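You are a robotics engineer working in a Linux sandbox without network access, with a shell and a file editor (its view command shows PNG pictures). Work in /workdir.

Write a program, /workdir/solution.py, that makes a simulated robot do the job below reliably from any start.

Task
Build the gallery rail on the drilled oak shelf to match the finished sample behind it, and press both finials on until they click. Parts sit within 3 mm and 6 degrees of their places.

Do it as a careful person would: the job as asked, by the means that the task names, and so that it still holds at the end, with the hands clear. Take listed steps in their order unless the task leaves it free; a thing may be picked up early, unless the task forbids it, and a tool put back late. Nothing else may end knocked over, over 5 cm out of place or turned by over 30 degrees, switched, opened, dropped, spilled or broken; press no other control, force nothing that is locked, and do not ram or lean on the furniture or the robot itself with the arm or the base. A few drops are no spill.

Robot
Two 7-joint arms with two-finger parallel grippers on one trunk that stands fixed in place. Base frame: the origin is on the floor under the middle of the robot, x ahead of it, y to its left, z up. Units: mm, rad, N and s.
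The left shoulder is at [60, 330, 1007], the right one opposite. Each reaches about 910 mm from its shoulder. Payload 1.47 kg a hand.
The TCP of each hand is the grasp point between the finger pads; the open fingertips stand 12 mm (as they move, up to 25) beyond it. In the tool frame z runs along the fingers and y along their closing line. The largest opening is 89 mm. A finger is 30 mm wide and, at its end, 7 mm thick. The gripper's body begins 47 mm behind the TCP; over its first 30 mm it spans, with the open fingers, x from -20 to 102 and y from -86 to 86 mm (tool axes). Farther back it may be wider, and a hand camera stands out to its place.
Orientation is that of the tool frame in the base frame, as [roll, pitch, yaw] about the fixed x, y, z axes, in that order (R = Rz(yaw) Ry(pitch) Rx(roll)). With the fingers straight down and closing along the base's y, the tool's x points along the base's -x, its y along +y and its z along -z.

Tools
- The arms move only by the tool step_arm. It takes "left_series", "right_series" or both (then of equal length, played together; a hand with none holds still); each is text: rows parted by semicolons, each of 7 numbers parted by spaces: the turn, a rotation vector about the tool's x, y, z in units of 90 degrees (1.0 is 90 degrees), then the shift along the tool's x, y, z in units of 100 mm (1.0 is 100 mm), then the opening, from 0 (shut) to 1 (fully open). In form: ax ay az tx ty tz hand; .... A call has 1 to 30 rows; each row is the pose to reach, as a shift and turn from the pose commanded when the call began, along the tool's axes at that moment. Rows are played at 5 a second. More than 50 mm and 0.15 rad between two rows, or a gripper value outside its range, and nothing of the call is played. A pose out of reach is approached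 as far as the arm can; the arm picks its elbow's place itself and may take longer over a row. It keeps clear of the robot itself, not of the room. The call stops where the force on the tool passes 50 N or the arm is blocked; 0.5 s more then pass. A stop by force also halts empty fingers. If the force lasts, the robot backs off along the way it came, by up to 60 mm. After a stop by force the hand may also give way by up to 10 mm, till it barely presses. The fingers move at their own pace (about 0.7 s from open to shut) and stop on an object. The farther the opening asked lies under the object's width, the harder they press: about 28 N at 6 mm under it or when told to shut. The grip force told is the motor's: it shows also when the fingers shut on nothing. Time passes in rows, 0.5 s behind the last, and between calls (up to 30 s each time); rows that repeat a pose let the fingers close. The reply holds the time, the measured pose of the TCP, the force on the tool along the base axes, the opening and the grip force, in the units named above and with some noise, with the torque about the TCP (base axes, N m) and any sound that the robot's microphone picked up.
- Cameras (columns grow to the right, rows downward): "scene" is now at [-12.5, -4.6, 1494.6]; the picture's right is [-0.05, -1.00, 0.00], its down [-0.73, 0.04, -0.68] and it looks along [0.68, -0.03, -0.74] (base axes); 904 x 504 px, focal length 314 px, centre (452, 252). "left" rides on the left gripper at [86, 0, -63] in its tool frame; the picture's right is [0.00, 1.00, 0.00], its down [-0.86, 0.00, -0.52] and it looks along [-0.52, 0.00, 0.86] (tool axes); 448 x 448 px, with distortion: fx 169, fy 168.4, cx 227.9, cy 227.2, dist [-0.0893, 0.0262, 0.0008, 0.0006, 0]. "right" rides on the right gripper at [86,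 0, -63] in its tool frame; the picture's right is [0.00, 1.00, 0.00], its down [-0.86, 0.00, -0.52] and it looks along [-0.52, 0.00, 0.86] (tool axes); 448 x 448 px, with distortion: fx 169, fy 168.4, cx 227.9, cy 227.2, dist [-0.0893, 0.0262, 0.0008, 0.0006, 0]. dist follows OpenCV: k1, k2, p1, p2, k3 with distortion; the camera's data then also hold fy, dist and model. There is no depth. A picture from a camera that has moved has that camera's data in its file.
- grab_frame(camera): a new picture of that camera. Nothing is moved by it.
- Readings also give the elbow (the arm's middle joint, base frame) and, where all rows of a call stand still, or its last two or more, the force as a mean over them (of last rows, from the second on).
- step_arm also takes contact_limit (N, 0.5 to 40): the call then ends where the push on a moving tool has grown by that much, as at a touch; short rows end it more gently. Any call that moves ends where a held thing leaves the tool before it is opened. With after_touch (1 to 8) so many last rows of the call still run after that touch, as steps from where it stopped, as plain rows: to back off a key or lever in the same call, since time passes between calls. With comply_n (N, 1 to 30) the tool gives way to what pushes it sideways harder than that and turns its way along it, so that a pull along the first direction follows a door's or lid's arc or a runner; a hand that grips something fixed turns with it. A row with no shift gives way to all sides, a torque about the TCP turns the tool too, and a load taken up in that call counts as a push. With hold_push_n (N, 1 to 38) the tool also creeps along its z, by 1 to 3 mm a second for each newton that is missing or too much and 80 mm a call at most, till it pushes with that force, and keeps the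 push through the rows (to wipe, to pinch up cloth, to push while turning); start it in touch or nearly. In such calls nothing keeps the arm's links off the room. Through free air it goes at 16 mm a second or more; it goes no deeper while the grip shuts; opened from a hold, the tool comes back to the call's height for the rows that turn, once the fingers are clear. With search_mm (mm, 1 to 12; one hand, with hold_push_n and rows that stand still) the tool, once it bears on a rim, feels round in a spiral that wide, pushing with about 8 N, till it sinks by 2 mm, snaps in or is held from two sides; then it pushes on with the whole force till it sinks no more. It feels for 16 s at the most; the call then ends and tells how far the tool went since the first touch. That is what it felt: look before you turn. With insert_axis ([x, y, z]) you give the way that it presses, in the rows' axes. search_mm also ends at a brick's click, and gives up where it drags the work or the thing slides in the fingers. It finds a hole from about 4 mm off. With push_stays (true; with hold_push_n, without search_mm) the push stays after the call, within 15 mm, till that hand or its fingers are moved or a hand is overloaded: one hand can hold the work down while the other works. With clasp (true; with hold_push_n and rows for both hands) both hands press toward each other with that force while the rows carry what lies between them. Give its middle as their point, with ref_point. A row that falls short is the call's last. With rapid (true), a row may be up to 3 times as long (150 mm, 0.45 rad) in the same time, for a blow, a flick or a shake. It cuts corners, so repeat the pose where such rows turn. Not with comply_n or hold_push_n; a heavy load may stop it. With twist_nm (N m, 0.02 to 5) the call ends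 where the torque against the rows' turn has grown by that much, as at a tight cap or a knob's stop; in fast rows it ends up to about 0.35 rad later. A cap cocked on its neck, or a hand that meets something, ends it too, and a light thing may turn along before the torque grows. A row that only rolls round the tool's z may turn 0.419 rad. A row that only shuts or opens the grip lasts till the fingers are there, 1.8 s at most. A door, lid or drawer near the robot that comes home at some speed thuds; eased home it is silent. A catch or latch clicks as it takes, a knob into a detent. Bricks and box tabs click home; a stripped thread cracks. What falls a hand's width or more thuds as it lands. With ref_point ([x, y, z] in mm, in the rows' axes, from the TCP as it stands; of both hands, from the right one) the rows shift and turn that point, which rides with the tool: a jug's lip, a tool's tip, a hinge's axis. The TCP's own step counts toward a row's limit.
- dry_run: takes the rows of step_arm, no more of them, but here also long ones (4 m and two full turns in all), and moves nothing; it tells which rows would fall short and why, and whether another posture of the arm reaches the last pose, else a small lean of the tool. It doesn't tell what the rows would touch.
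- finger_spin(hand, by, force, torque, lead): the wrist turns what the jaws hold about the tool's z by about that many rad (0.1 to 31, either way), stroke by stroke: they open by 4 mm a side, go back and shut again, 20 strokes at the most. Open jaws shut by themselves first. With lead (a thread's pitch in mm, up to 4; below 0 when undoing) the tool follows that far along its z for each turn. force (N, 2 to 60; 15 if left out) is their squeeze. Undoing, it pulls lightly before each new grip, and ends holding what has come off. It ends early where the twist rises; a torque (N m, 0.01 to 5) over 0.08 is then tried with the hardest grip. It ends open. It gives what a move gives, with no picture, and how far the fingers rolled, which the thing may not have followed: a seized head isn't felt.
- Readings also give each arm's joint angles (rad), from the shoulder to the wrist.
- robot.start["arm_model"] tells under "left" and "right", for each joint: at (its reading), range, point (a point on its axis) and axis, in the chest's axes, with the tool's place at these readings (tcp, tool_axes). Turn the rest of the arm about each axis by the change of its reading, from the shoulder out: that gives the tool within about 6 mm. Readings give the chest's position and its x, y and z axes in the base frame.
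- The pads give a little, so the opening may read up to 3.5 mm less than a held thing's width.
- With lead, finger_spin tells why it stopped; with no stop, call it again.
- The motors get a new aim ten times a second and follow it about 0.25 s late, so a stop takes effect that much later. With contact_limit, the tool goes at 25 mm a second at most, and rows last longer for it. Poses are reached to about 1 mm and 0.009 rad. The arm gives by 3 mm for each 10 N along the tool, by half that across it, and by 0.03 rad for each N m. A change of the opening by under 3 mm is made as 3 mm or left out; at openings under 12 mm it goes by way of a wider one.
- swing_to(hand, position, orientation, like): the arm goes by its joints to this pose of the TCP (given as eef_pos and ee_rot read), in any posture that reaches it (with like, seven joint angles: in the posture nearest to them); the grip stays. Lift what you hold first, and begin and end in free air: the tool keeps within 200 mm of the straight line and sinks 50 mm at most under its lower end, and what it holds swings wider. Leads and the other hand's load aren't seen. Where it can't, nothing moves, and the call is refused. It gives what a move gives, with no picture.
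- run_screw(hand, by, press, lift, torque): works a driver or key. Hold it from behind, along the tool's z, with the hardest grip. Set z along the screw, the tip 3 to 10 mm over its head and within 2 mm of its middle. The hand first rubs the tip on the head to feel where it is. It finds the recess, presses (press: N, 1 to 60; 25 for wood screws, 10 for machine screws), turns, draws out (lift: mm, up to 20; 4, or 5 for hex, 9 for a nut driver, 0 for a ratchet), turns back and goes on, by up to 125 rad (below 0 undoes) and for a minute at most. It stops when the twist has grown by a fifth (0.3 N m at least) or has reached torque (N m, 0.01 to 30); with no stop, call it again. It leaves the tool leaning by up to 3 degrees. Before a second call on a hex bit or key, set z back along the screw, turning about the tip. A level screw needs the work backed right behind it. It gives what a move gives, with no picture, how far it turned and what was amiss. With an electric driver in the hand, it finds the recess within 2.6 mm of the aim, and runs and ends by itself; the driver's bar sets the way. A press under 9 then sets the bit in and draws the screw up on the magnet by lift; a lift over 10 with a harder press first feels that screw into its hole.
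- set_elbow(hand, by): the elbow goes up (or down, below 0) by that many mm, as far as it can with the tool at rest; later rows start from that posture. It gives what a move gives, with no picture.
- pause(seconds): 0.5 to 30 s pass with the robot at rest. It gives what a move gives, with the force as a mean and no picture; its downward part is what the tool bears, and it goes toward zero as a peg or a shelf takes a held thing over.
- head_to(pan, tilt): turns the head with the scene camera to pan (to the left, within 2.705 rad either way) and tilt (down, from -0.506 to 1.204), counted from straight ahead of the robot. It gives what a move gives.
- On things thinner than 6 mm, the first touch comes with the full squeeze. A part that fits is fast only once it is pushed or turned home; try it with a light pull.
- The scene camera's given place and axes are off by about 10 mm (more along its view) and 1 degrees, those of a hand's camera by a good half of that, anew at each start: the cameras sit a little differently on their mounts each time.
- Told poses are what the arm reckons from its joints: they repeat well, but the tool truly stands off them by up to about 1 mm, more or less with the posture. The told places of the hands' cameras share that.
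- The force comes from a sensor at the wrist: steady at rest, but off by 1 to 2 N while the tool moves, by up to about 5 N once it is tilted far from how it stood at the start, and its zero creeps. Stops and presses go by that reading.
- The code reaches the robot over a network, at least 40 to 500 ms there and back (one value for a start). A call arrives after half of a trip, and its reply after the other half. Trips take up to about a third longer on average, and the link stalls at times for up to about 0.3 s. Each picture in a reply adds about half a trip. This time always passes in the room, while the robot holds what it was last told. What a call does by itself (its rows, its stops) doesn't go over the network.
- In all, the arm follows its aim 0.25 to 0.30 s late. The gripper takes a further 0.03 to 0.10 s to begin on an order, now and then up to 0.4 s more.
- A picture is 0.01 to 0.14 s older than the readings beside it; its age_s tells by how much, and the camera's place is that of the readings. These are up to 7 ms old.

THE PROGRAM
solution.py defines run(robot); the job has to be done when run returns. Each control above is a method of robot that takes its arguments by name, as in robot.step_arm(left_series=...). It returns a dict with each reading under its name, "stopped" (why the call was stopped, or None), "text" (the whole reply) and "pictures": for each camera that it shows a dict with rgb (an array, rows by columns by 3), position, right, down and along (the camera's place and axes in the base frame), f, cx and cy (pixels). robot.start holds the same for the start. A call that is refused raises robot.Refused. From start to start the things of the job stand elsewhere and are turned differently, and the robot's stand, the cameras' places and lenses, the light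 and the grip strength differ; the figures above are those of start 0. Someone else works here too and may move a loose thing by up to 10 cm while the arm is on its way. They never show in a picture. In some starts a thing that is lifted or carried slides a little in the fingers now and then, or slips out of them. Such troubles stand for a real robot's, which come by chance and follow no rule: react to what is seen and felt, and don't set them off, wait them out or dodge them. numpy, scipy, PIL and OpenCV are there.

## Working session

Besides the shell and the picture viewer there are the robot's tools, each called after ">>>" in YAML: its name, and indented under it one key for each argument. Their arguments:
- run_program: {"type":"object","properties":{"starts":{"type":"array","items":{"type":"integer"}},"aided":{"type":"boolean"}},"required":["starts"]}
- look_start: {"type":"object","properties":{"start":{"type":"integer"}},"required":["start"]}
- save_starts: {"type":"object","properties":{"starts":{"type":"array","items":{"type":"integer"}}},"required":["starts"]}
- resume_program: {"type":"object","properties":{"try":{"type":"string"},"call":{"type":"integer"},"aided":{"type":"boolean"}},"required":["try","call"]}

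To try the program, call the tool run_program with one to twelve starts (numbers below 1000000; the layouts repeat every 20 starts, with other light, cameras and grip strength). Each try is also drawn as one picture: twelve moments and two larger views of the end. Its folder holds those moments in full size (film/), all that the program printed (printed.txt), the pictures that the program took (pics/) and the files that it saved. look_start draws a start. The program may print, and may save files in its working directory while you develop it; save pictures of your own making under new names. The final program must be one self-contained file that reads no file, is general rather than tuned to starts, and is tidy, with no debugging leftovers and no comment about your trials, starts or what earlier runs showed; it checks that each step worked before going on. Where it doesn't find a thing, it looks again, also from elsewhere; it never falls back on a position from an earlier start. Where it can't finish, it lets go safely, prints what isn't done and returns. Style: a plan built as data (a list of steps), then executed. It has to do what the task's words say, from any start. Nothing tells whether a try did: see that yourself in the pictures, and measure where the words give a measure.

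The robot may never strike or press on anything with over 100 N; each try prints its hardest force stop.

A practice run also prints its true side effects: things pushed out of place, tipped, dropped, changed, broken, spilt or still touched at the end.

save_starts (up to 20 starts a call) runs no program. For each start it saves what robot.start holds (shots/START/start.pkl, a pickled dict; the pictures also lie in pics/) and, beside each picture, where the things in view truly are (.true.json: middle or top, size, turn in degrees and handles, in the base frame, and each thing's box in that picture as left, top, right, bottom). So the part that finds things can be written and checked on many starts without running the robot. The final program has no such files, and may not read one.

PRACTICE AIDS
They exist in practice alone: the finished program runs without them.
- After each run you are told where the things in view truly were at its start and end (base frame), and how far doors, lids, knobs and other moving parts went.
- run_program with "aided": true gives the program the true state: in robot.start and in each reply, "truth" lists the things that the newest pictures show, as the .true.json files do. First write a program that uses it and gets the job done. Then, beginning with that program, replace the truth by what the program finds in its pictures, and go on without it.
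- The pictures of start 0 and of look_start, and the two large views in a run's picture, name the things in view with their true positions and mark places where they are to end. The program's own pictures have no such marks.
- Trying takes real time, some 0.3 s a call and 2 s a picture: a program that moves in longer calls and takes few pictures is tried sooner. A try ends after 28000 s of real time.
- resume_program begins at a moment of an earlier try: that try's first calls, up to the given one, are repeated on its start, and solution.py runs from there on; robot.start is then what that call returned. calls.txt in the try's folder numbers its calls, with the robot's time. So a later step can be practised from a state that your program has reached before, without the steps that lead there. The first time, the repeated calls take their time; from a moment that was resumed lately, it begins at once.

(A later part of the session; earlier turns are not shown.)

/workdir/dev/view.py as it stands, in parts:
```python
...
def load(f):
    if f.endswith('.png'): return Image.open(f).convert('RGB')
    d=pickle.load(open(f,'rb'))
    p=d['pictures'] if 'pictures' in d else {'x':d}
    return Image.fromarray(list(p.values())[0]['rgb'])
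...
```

```bash
cd /workdir; ls runs/029_start120 | head -30; cat runs/029_start120/printed.txt | tail; grep -n "=====" runs/029_start120/log.txt; tail -40 runs/029_start120/log.txt | cut -c1-220; cat dev/tr.py | head -30; cat dev/mv.py
```

```text
calls.txt
ck0060.pkl
ck0086.pkl
film
film.png
log.txt
moves.pkl
pics
printed.txt
solution.py
v000.pkl
v001.pkl
v002.pkl
v003.pkl
v004.pkl
v005.pkl
v006.pkl
v007.pkl
v008.pkl
v009.pkl
v010.pkl
v011.pkl
v012.pkl
v013.pkl
v014.pkl
v015.pkl
v016.pkl
v017.pkl
v018.pkl
v019.pkl
toppled [614.22  -0.62 750.13] [0. 1. 0.]
TROUBLE the short rail could not be passed to the other hand
22:[c60 v27 t122] ===== topple short rail 0.00 right
28:[c86 v31 t179] ===== topple short rail 0.38 left
[c8 v2 t15] shelf [746.21  -9.1  754.44   0.14  -0.37  -0.07] 0.99
[c16 v6 t33] calibrated left [744.29 -11.56 761.12   0.11  -0.04  -0.13] 0.95 [ 90.34   3.1  -71.09 -24.63 -24.5   87.62]
[c22 v8 t44] shelf [743.39  -6.62 766.53  -0.45  -0.43   0.7 ] 0.99
[c30 v12 t62] calibrated right [745.01 -10.1  760.46   0.05   0.1   -0.15] 0.96 [ 85.35   3.   -57.44 -24.17 -25.12  88.22]
[c30 v12 t62] rack [700.15 333.75 757.79   0.     0.    -0.12] 0.99
[c30 v12 t62] peg light [ 94.81  96.64 109.17  99.71  43.7   97.8   92.63  96.32  75.46  48.69]
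[c36 v15 t77]    fit 0.96 [  0.     0.     1.   740.23]
[c36 v15 t77] lead long rail 0.98 [560.95  -2.07 740.12  89.47   0.  ] -> 1.00 [560.37  -4.07 747.36] [0. 0. 1.] 
[c36 v15 t77] FOUND long rail [560.37  -4.07 747.36] None
[c42 v18 t89]    fit 0.96 [  0.    0.    1.  739.6]
[c42 v18 t89] lead short rail 0.98 [ 755.46 -305.81  740.12    8.73    0.  ] -> 1.00 [ 754.14 -306.91  747.19] [0. 0. 1.] 
[c42 v18 t89] FOUND short rail [ 754.14 -306.91  747.19] None
[c48 v21 t100]    fit 0.98 [  0.     0.     1.   739.48]
[c48 v21 t100] lead short rail 0.97 [ 715.07 -396.17  740.12  162.14    0.  ] -> 1.00 [ 715.47 -396.18  747.16] [0. 0. 1.] 
[c48 v21 t100] FOUND short rail [ 715.47 -396.18  747.16] None
[c54 v24 t111]    fit 0.96 [  0.    -0.     1.   741.51]
[c54 v24 t111] lead finial 0.73 [ 595.85 -242.75  740.12   75.6     0.  ] -> 1.00 [ 596.13 -241.79  753.26] [ 0. -0.  1.] 
[c54 v24 t111] FOUND finial [ 596.13 -241.79  753.26] None
[c60 v27 t122]    fit 0.97 [ -0.     0.     1.   741.81]
[c60 v27 t122] lead finial 0.70 [ 640.03 -312.74  740.12   76.79    0.  ] -> 1.00 [ 639.59 -313.62  753.56] [-0.  0.  1.] 
[c60 v27 t122] FOUND finial [ 639.59 -313.62  753.56] None
[c60 v27 t122] ===== topple short rail 0.00 right
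[c62 v28 t126] refresh short rail [-0.43  0.39 -0.48 -0.   -0.01  0.06] 0.99
[c67 v28 t135] gripped 20.10 [0.  0.  0.1] [ 0.24 -0.14  0.08 -0.09  0.19 -0.15]
[c72 v28 t152] gripped 13.90 [-0.3 -0.8  0.9] [-1.62 -0.54 -0.63  0.12 -0.17 -0.05]
[c86 v31 t179]    fit 0.99 [  0.     1.     0.   749.63]
[c86 v31 t179] laid 1.00 [614.22  -0.62 750.13] [0. 1. 0.] False
[c86 v31 t179] ===== topple short rail 0.38 left
[c88 v32 t186] refresh short rail [ 0.89  0.25 -0.2   0.01  0.   -0.11] 1.00
[c93 v32 t195] gripped 13.90 [0.3 0.1 0.4] [-0.23  0.03  0.79 -0.09  0.12 -0.19]
[c98 v32 t211] gripped 0.00 [0.3 0.  0.1] [-1.56  0.49  0.23 -0.18  0.1  -0.24]
[c102 v32 t218] TROUBLE the short rail could not be passed to the other hand
import pickle,sys,numpy as np
d=sys.argv[1]; pat=sys.argv[2].split(','); a,b=int(sys.argv[3]),int(sys.argv[4]); last={}
for n in range(a,b+1):
    try: r=pickle.load(open('%s/v%03d.pkl'%(d,n),'rb'))
    except FileNotFoundError: break
    T=r['truth']; T=T['things'] if isinstance(T,dict) else T
    out=[]
    for t in T:
        if any(p in t['name'] for p in pat):
            key=(t['name'],tuple(t['centre']),t.get('tilt'))
            if key not in last: last[key]=1; out.append('%s %s t%s y%s'%(t['name'].split()[-1] if 'rail' not in t['name'] else t['name'].split()[0],t['centre'],t.get('tilt'),t.get('yaw')))
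    if out: print('v%d c%d'%(n,r['calls']),'; '.join(out))
import sys,pickle,numpy as np
np.set_printoptions(precision=2,suppress=True,linewidth=200)
M=pickle.load(open(sys.argv[1]+'/moves.pkl','rb'))
a,b=int(sys.argv[2]),int(sys.argv[3]); full=len(sys.argv)>4
for c,name,kw,d in M:
    if a<=c<=b:
        s='left' if ('left_series' in kw or kw.get('hand')=='left') else 'right'
        n=kw.get(s+'_series','').count(';')+1
        print(c,name,s,'rows',n,{k:v for k,v in kw.items() if 'series' not in k},'t',d['time'],'pos',d[s+'_eef_pos'],'F',d[s+'_ft_force'],'T',d[s+'_wrist_torque'],'op',d[s+'_opening'],'stop',d['stopped'])
        if full: print('    ',[l for l in d['text'].split('\n') if not l.startswith(('left_','right_','chest','head','time'))], d[s+'_joint angles'])
```

```bash
cd /workdir; python dev/mv.py runs/029_start120 86 103; python dev/tr.py runs/029_start120 short 26 40; ls runs/029_start120/film runs/029_start120/pics | tail -30; cat runs/029_start120/calls.txt | sed -n 85,106p | cut -c1-150
```

```text
87 step_arm left rows 22 {} t 186.1 pos [614.0, -28.0, 822.4] F [0.0, 0.0, 0.4] T [0.0, 0.0, 0.0] op 88.7 stop None
89 step_arm left rows 3 {} t 188.3 pos [613.8, -28.2, 822.4] F [0.1, 0.0, 0.3] T [0.0, 0.01, -0.01] op 29.9 stop None
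90 step_arm left rows 3 {} t 189.7 pos [614.6, -28.3, 797.1] F [-0.2, -0.5, 0.8] T [0.07, -0.03, 0.0] op 29.9 stop None
91 step_arm left rows 1 {} t 190.7 pos [615.0, -28.4, 790.0] F [0.0, -0.3, 0.4] T [0.05, 0.0, -0.01] op 29.9 stop None
92 step_arm left rows 5 {'contact_limit': 6} t 192.6 pos [615.0, -28.7, 766.5] F [0.3, 0.1, 0.4] T [-0.01, 0.04, 0.0] op 29.9 stop None
93 step_arm left rows 4 {} t 194.6 pos [615.0, -28.6, 766.4] F [0.3, 0.1, 0.4] T [-0.01, 0.03, 0.01] op 13.9 stop None
94 step_arm left rows 2 {} t 195.9 pos [614.4, -28.5, 780.4] F [0.4, -0.7, 0.2] T [0.11, 0.06, 0.0] op 13.9 stop None
95 step_arm left rows 20 {} t 200.8 pos [579.8, 0.3, 894.8] F [-0.2, -0.1, 0.4] T [0.08, -0.04, 0.01] op 13.9 stop None
96 step_arm right rows 15 {} t 205.4 pos [635.6, -67.3, 939.8] F [0.3, 0.1, 0.1] T [-0.01, 0.04, 0.02] op 36.4 stop None
97 step_arm right rows 13 {'contact_limit': 6} t 208.8 pos [635.3, -23.7, 896.4] F [0.3, 0.0, 0.1] T [0.0, 0.03, 0.02] op 36.4 stop None
98 step_arm right rows 4 {} t 210.8 pos [635.2, -24.1, 896.2] F [0.3, 0.0, 0.1] T [-0.01, 0.03, 0.02] op 0.0 stop None
99 step_arm right rows 4 {} t 212.8 pos [635.2, -24.1, 896.2] F [0.2, -0.1, 0.1] T [0.01, 0.03, 0.02] op 36.0 stop None
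100 step_arm right rows 2 {} t 214.1 pos [635.8, -67.3, 938.0] F [0.2, 0.1, -0.3] T [0.01, 0.03, 0.01] op 36.0 stop None
101 step_arm right rows 1 {} t 215.2 pos [636.1, -67.1, 939.4] F [0.2, 0.1, 0.1] T [-0.01, 0.02, 0.01] op 36.0 stop None
102 swing_to right rows 1 {'hand': 'right', 'position': [429.9, -450.0, 987.0], 'orientation': [3.141592653589793, 0, 0], 'like': [-0.3, -0.3, 0.0, 2.3, 0.0, 1.1, -0.3]} t 217.9 pos [431.0, -449.1, 987.1] F [0.2, 0.0, 0.0] T [0.0, 0.05, -0.01] op 36.0 stop None
v26 c60 short [755.0, -305.0, 747.0] t0 y-81.0; short [716.0, -395.0, 747.0] t0 y-108.0
v28 c82 short [615.0, 1.0, 750.0] t90 y-179.0
v32 c103 short [536.0, -11.0, 883.0] t135 y-90.0
058_right.json
058_right.png
060_right.json
060_right.png
063_right.json
063_right.png
066_right.json
066_right.png
068_right.json
068_right.png
070_right.json
070_right.png
073_right.json
073_right.png
075_right.json
075_right.png
077_right.json
077_right.png
080_right.json
080_right.png
105_left.json
105_left.png
107_left.json
107_left.png
109_left.json
109_left.png
112_left.json
112_left.png
129_scene.json
129_scene.png
85 179.4 s step_arm
86 179.7 s grab_frame
87 186.1 s step_arm
88 186.3 s grab_frame
89 188.3 s step_arm
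90 189.7 s step_arm
91 190.7 s step_arm
92 192.6 s step_arm
93 194.6 s step_arm
94 195.9 s step_arm
95 200.8 s step_arm
96 205.4 s step_arm
97 208.8 s step_arm
98 210.8 s step_arm
99 212.8 s step_arm
100 214.1 s step_arm
101 215.2 s step_arm
102 217.9 s swing_to
103 218.2 s grab_frame
```

```bash
cd /workdir; python - <<'E'
import pickle,numpy as np
from scipy.spatial.transform import Rotation as R
np.set_printoptions(precision=2,suppress=True)
M=pickle.load(open('runs/029_start120/moves.pkl','rb'))
for c,name,kw,d in M:
    if 60<=c<=102:
        s='left' if ('left_series' in kw or kw.get('hand')=='left') else 'right'
        r=R.from_euler('xyz',d[s+'_ee_rot']).as_matrix()
        print(c,s,d[s+'_eef_pos'],'x',r[:,0],'z',r[:,2],d[s+'_opening'],d[s+'_wrist_torque'])
r=pickle.load(open('runs/029_start120/v032.pkl','rb'))
T=r['truth']; T=T['things'] if isinstance(T,dict) else T
for t in T:
    if 'short' in t['name']: print(t)
E
```

```text
61 right [690.1, -385.8, 821.8] x [ 0.95 -0.31  0.  ] z [ 0. -0. -1.] 88.7 [0.04, -0.01, 0.0]
63 right [689.7, -385.8, 821.8] x [ 0.95 -0.31  0.  ] z [ 0. -0. -1.] 36.0 [0.05, 0.03, 0.0]
64 right [689.0, -385.4, 790.3] x [ 0.95 -0.31  0.  ] z [ 0. -0. -1.] 36.0 [0.05, 0.03, 0.0]
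65 right [688.6, -386.1, 782.7] x [ 0.95 -0.31  0.  ] z [ 0. -0. -1.] 36.0 [0.04, 0.02, 0.0]
66 right [689.3, -385.6, 766.5] x [ 0.95 -0.31  0.  ] z [ 0. -0. -1.] 36.0 [0.02, 0.02, 0.0]
67 right [689.4, -385.6, 766.5] x [ 0.95 -0.31  0.  ] z [ 0. -0. -1.] 20.1 [0.02, -0.01, 0.0]
68 right [689.0, -385.6, 780.0] x [ 0.95 -0.31  0.  ] z [ 0. -0. -1.] 20.1 [0.04, 0.05, -0.01]
69 right [580.9, 1.2, 893.8] x [ 1. -0. -0.] z [ 0.    0.71 -0.71] 20.1 [0.01, 0.02, 0.0]
70 left [635.5, 67.8, 933.2] x [ 1.   -0.01 -0.01] z [-0.01 -0.7  -0.71] 29.9 [0.04, -0.03, 0.01]
71 left [634.3, 26.4, 891.8] x [ 1.   -0.01 -0.01] z [-0.01 -0.7  -0.71] 29.9 [0.08, -0.05, 0.04]
72 left [634.4, 26.5, 892.1] x [ 1.   -0.   -0.01] z [-0.01 -0.7  -0.71] 13.9 [0.17, -0.02, 0.2]
73 right [580.7, 1.4, 893.7] x [ 1. -0. -0.] z [ 0.    0.71 -0.71] 36.4 [0.01, 0.03, 0.01]
74 right [580.2, -41.3, 936.1] x [ 1. -0.  0.] z [ 0.    0.71 -0.71] 36.4 [0.02, 0.04, 0.03]
75 right [580.4, -41.2, 935.8] x [ 1. -0. -0.] z [ 0.    0.71 -0.71] 36.4 [0.02, 0.04, 0.03]
76 right [430.8, -449.1, 986.9] x [ 1.  0. -0.] z [-0.  0. -1.] 36.4 [0.02, 0.03, -0.01]
77 left [614.2, -25.8, 782.4] x [-0. -1. -0.] z [-0.    0.01 -1.  ] 13.9 [0.07, -0.05, -0.01]
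78 left [614.9, -26.4, 767.4] x [-0. -1. -0.] z [-0.    0.01 -1.  ] 13.9 [0.05, 0.02, 0.0]
79 left [614.9, -26.5, 767.5] x [-0. -1. -0.] z [-0.    0.01 -1.  ] 29.6 [0.06, 0.01, -0.01]
80 left [614.2, -25.5, 812.1] x [-0. -1. -0.] z [-0.    0.01 -1.  ] 29.6 [0.06, -0.01, -0.01]
81 left [584.3, 69.6, 859.0] x [ 0.84 -0.42  0.34] z [ 0.3  -0.15 -0.94] 88.7 [0.06, 0.01, 0.01]
83 left [520.2, 35.1, 858.3] x [ 0.79 -0.51  0.34] z [ 0.29 -0.19 -0.94] 88.7 [0.0, -0.09, 0.01]
85 left [587.6, -3.9, 857.6] x [ 0.79 -0.51  0.34] z [ 0.29 -0.18 -0.94] 88.7 [0.05, -0.01, 0.01]
87 left [614.0, -28.0, 822.4] x [0. 1. 0.] z [ 0.  0. -1.] 88.7 [0.0, 0.0, 0.0]
89 left [613.8, -28.2, 822.4] x [0. 1. 0.] z [ 0.  0. -1.] 29.9 [0.0, 0.01, -0.01]
90 left [614.6, -28.3, 797.1] x [0. 1. 0.] z [ 0.  0. -1.] 29.9 [0.07, -0.03, 0.0]
91 left [615.0, -28.4, 790.0] x [0. 1. 0.] z [ 0.  0. -1.] 29.9 [0.05, 0.0, -0.01]
92 left [615.0, -28.7, 766.5] x [0. 1. 0.] z [-0.  0. -1.] 29.9 [-0.01, 0.04, 0.0]
93 left [615.0, -28.6, 766.4] x [0. 1. 0.] z [ 0.  0. -1.] 13.9 [-0.01, 0.03, 0.01]
94 left [614.4, -28.5, 780.4] x [0. 1. 0.] z [ 0.  0. -1.] 13.9 [0.11, 0.06, 0.0]
95 left [579.8, 0.3, 894.8] x [ 1.  0. -0.] z [ 0.   -0.71 -0.71] 13.9 [0.08, -0.04, 0.01]
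96 right [635.6, -67.3, 939.8] x [1. 0. 0.] z [ 0.    0.7  -0.71] 36.4 [-0.01, 0.04, 0.02]
97 right [635.3, -23.7, 896.4] x [1. 0. 0.] z [-0.    0.7  -0.71] 36.4 [0.0, 0.03, 0.02]
98 right [635.2, -24.1, 896.2] x [1. 0. 0.] z [ 0.    0.7  -0.71] 0.0 [-0.01, 0.03, 0.02]
99 right [635.2, -24.1, 896.2] x [1. 0. 0.] z [ 0.    0.7  -0.71] 36.0 [0.01, 0.03, 0.02]
100 right [635.8, -67.3, 938.0] x [ 1.  0. -0.] z [-0.    0.71 -0.71] 36.0 [0.01, 0.03, 0.01]
101 right [636.1, -67.1, 939.4] x [ 1. -0. -0.] z [-0.    0.7  -0.71] 36.0 [-0.01, 0.02, 0.01]
102 right [431.0, -449.1, 987.1] x [ 1.  0. -0.] z [-0.  0. -1.] 36.0 [0.0, 0.05, -0.01]
{'name': 'short top rail', 'centre': [755.0, -305.0, 747.0], 'size': [20.0, 144.0, 14.0], 'yaw': -81.0, 'tilt': 0, 'foot_top_z': [740.0, 754.0]}
{'name': 'short top rail', 'centre': [536.0, -11.0, 883.0], 'size': [20.0, 144.0, 14.0], 'yaw': -90.0, 'tilt': 135, 'foot_top_z': [870.0, 895.0]}
```

View /workdir/runs/029_start120/pics/129_scene.png

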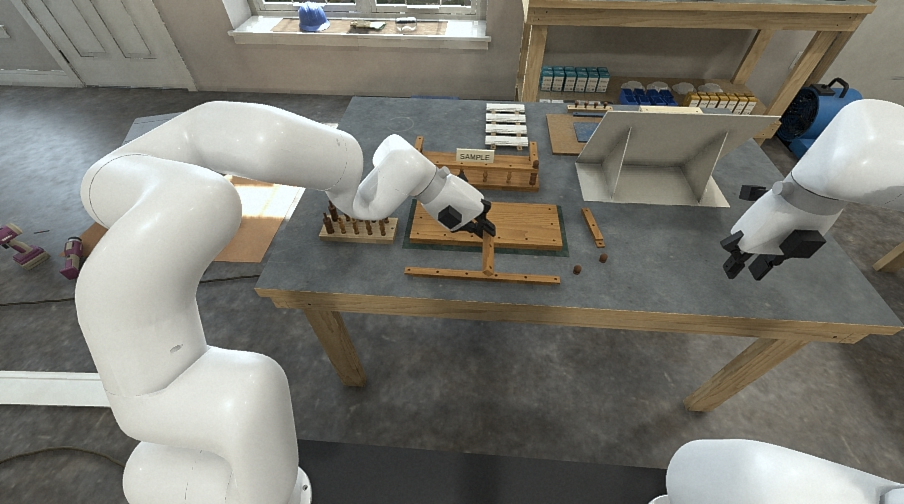

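```bash
cd /workdir; python - <<'E'
import pickle
M={c:(n,kw) for c,n,kw,d in pickle.load(open('runs/029_start120/moves.pkl','rb'))}
print(M[94]); rows=M[95][1]['left_series'].split(';'); print('\n'.join(rows))
open('solution.py','w').write('''
def show(robot,tag):
    r=robot.grab_frame(camera='scene'); T=r['truth']; T=T['things'] if isinstance(T,dict) else T
    print(tag,r['time'],r['left_eef_pos'],[(t['centre'],t['yaw'],t['tilt']) for t in T if 'short' in t['name']])
    robot.grab_frame(camera='left')
def run(robot):
    show(robot,'gripped')
    robot.step_arm(**%r); show(robot,'lifted')
    robot.step_arm(**%r); show(robot,'carried')
'''%(M[94][1],M[95][1]))
E
```

```text
('step_arm', {'left_series': '-0.00000 -0.00000 0.00000 -0.00000 -0.00000 -0.04000 0.00000; -0.00000 -0.00000 0.00000 -0.00000 -0.00000 -0.14000 0.00000'})
-0.00000 -0.00000 -0.00000 -0.00000 -0.00000 -0.08129 0.00000
 -0.00000 -0.00000 -0.00000 -0.00000 -0.00000 -0.08129 0.00000
 -0.03568 -0.00199 0.07118 0.02014 -0.02509 -0.16259 0.00000
 -0.07113 -0.00798 0.14225 0.04027 -0.05017 -0.24388 0.00000
 -0.10614 -0.01797 0.21309 0.06041 -0.07526 -0.32518 0.00000
 -0.14047 -0.03194 0.28360 0.08055 -0.10034 -0.40647 0.00000
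 -0.17389 -0.04991 0.35364 0.10068 -0.12543 -0.48776 0.00000
 -0.15106 -0.05893 0.42395 0.12082 -0.15051 -0.56906 0.00000
 -0.18095 -0.08782 0.49201 0.14096 -0.17560 -0.65035 0.00000
 -0.20932 -0.12068 0.55897 0.16110 -0.20069 -0.73165 0.00000
 -0.23591 -0.15751 0.62468 0.18123 -0.22577 -0.81294 0.00000
 -0.26045 -0.19826 0.68899 0.20137 -0.25086 -0.89423 0.00000
 -0.30079 -0.21970 0.72313 0.21144 -0.26340 -0.93488 0.00000
 -0.34144 -0.24122 0.75689 0.22151 -0.27594 -0.97553 0.00000
 -0.36135 -0.28686 0.81987 0.24164 -0.30103 -1.05682 0.00000
 -0.37818 -0.33634 0.88118 0.26178 -0.32611 -1.13812 0.00000
 -0.39159 -0.38959 0.94061 0.28192 -0.35120 -1.13812 0.00000
 -0.39159 -0.38959 0.94061 0.28192 -0.35120 -1.13812 0.00000
 -0.39159 -0.38959 0.94061 0.28192 -0.35120 -1.13812 0.00000
 -0.39159 -0.38959 0.94061 0.28192 -0.35120 -1.13812 0.00000
```

>>> resume_program:
  try: "029_start120"
  call: 93
  aided: true

```text
start 120: the program crashed; ended at 195 s after 1 calls; force stops 0; side effects: gr side2 is still touched; picture: runs/030_start120/film.png
truly, at the start (base frame, mm): drilled oak shelf middle [745.0, -10.0, 751.0], turned -90.0 degrees; turned spindle middle [676.0, 371.0, 781.0], turned -90.0 degrees; turned spindle middle [676.0, 335.0, 781.0], turned -90.0 degrees; turned spindle middle [676.0, 299.0, 781.0], turned -90.0 degrees; turned spindle middle [676.0, 263.0, 781.0], turned -90.0 degrees; turned spindle middle [724.0, 371.0, 781.0], turned -90.0 degrees; turned spindle middle [724.0, 335.0, 781.0], turned -90.0 degrees; turned spindle middle [724.0, 299.0, 781.0], turned -90.0 degrees; turned spindle middle [724.0, 263.0, 781.0], turned -90.0 degrees; dark corner post middle [676.0, 407.0, 788.0], turned -90.0 degrees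; short top rail middle [755.0, -305.0, 747.0], turned -81.0 degrees; dark corner post middle [724.0, 407.0, 788.0], turned -90.0 degrees; short top rail middle [716.0, -395.0, 747.0], turned -108.0 degrees; long top rail middle [561.0, -3.0, 747.0], turned -90.0 degrees; dark finial middle [597.0, -241.0, 752.0], turned -67.0 degrees; dark finial middle [640.0, -312.0, 752.0], turned -112.0 degrees
truly, at the end (base frame, mm): drilled oak shelf middle [745.0, -10.0, 751.0], turned -90.0 degrees; turned spindle middle [676.0, 299.0, 781.0], turned -90.0 degrees; turned spindle middle [676.0, 263.0, 781.0], turned -90.0 degrees; turned spindle middle [724.0, 335.0, 781.0], turned -90.0 degrees; turned spindle middle [724.0, 299.0, 781.0], turned -90.0 degrees; turned spindle middle [724.0, 263.0, 781.0], turned -90.0 degrees; short top rail middle [755.0, -305.0, 747.0], turned -81.0 degrees; dark corner post middle [724.0, 407.0, 788.0], turned -90.0 degrees; short top rail middle [615.0, -73.0, 750.0], turned 168.0 degrees; long top rail middle [561.0, -3.0, 747.0], turned -90.0 degrees; dark finial middle [597.0, -241.0, 752.0], turned -67.0 degrees; dark finial middle [640.0, -312.0, 752.0], turned -112.0 degrees; finished sample shelf middle [986.0, 31.0, 792.0], turned -91.0 degrees
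Traceback (most recent call last):
  File "solution.py", line 7, in run
    show(robot,'gripped')
    ~~~~^^^^^^^^^^^^^^^^^
  File "solution.py", line 4, in show
    print(tag,r['time'],r['left_eef_pos'],[(t['centre'],t['yaw'],t['tilt']) for t in T if 'short' in t['name']])
              ~^^^^^^^^
KeyError: 'time'
```

```bash
cd /workdir; python - <<'E'
import pickle
for n in range(27,33):
    r=pickle.load(open('runs/029_start120/v%03d.pkl'%n,'rb'))
    T=r['truth']; T=T['things'] if isinstance(T,dict) else T
    print(n,r['calls'],[(t['centre'],t['yaw'],t['tilt']) for t in T if 'short' in t['name']])
E
python dev/mv.py runs/029_start120 87 93 full | cut -c1-400
```

```text
27 62 [([755.0, -305.0, 747.0], -81.0, 0), ([716.0, -395.0, 747.0], -108.0, 0)]
28 82 [([755.0, -305.0, 747.0], -81.0, 0), ([615.0, 1.0, 750.0], -179.0, 90)]
29 84 [([755.0, -305.0, 747.0], -81.0, 0), ([615.0, 1.0, 750.0], -179.0, 90)]
30 86 [([755.0, -305.0, 747.0], -81.0, 0), ([615.0, 1.0, 750.0], -179.0, 90)]
31 88 [([755.0, -305.0, 747.0], -81.0, 0), ([615.0, 1.0, 750.0], -179.0, 90)]
32 103 [([755.0, -305.0, 747.0], -81.0, 0), ([536.0, -11.0, 883.0], -90.0, 135)]
87 step_arm left rows 22 {} t 186.1 pos [614.0, -28.0, 822.4] F [0.0, 0.0, 0.4] T [0.0, 0.0, 0.0] op 88.7 stop None
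     ["left joints allow a turn about the tool's z of: [5.585, -1.222]"] [0.813, 0.84, -0.363, 1.278, 0.302, 1.077, 1.988]
89 step_arm left rows 3 {} t 188.3 pos [613.8, -28.2, 822.4] F [0.1, 0.0, 0.3] T [0.0, 0.01, -0.01] op 29.9 stop None
     ["left joints allow a turn about the tool's z of: [5.585, -1.222]"] [0.813, 0.84, -0.363, 1.278, 0.302, 1.077, 1.988]
90 step_arm left rows 3 {} t 189.7 pos [614.6, -28.3, 797.1] F [-0.2, -0.5, 0.8] T [0.07, -0.03, 0.0] op 29.9 stop None
     ["left joints allow a turn about the tool's z of: [5.585, -1.222]"] [0.808, 0.878, -0.351, 1.286, 0.312, 1.031, 1.981]
91 step_arm left rows 1 {} t 190.7 pos [615.0, -28.4, 790.0] F [0.0, -0.3, 0.4] T [0.05, 0.0, -0.01] op 29.9 stop None
     ["left joints allow a turn about the tool's z of: [5.585, -1.222]"] [0.806, 0.888, -0.349, 1.286, 0.314, 1.019, 1.981]
92 step_arm left rows 5 {'contact_limit': 6} t 192.6 pos [615.0, -28.7, 766.5] F [0.3, 0.1, 0.4] T [-0.01, 0.04, 0.0] op 29.9 stop None
     ["left joints allow a turn about the tool's z of: [5.585, -1.222]"] [0.801, 0.925, -0.339, 1.292, 0.323, 0.979, 1.976]
93 step_arm left rows 4 {} t 194.6 pos [615.0, -28.6, 766.4] F [0.3, 0.1, 0.4] T [-0.01, 0.03, 0.01] op 13.9 stop None
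     ["left joints allow a turn about the tool's z of: [5.585, -1.222]"] [0.801, 0.925, -0.339, 1.293, 0.325, 0.977, 1.976]
```

View /workdir/runs/029_start120/pics/112_left.png

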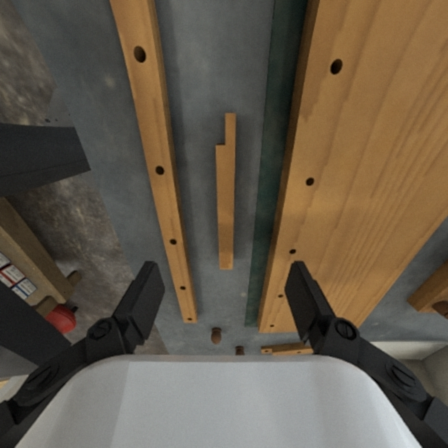

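```bash
cd /workdir; grep -l "" runs/*/printed.txt | while read f; do n=$(grep -c "not where it was\|did not get hold" $f); [ $n -gt 0 ] && echo $f $(grep "not where it was\|did not get hold" $f | tr '\n' ' '); done; 
python - <<'E'
import glob,re
import numpy as np
out={}
for f in sorted(glob.glob('runs/02*/log.txt')+glob.glob('runs/01[5-9]*/log.txt')):
    kind=None
    for l in open(f):
        m=re.search(r'=====\s*(.*)',l)
        if m: kind=m.group(1)
        if 'in hand [' in l and kind:
            s=float(re.search(r'\]\s+([\d.]+) at',l).group(1))
            k='long' if 'long' in kind else 'short' if 'short' in kind else 'finial' if 'finial' in kind else 'post' if 'post' in kind else 'spindle'
            out.setdefault(k,[]).append(s)
for k,v in out.items(): print(k,len(v),np.percentile(v,[0,2,5,10,25,50,90]).round(2))
E
```

```text
runs/018_start10/printed.txt Not done: the long rail is not where it was [None, None]
runs/022_start7/printed.txt Mishap: the fingers did not get hold of the short rail.
runs/023_start41/printed.txt Mishap: the fingers did not get hold of the finial. Mishap: the fingers did not get hold of the finial. Mishap: the fingers did not get hold of the finial.
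runs/023_start48/printed.txt Mishap: the fingers did not get hold of the spindle. Mishap: the fingers did not get hold of the spindle. Mishap: the fingers did not get hold of the spindle.
runs/023_start50/printed.txt Mishap: the shelf is not where it was. Mishap: the shelf is not where it was. Mishap: the shelf is not where it was. Mishap: the shelf is not where it was. Mishap: the shelf is not where it was.
runs/023_start54/printed.txt Mishap: the shelf is not where it was.
runs/023_start55/printed.txt Mishap: the short rail is not where it was.
runs/024_start68/printed.txt Mishap: the fingers did not get hold of the spindle. Mishap: the fingers did not get hold of the spindle. Mishap: the fingers did not get hold of the spindle. Mishap: the spindle is not where it was. Mishap: the fingers did not get hold of the spindle. Mishap: the fingers did not get hold of the spindle. Mishap: the spindle is not where it was. Mishap: the fingers did not get hold of the spindle.
runs/024_start71/printed.txt Mishap: the post is not where it was.
runs/024_start94/printed.txt Mishap: the spindle is not where it was. Mishap: the fingers did not get hold of the spindle. Mishap: the fingers did not get hold of the spindle. Mishap: the fingers did not get hold of the spindle. Mishap: the fingers did not get hold of the spindle. Mishap: the fingers did not get hold of the spindle. Mishap: the fingers did not get hold of the spindle. Mishap: the fingers did not get hold of the spindle.
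runs/027_start61/printed.txt Mishap: the long rail is not where it was. Mishap: the fingers did not get hold of the long rail. Mishap: the long rail is not where it was.
spindle 401 [0.28 0.4  0.51 0.62 0.79 0.91 0.98]
post 113 [0.26 0.44 0.7  0.78 0.86 0.9  0.97]
short 87 [0.75 0.77 0.79 0.83 0.91 0.95 0.98]
long 57 [0.51 0.55 0.61 0.82 0.93 0.94 0.97]
finial 85 [0.28 0.33 0.37 0.44 0.55 0.68 0.97]
```

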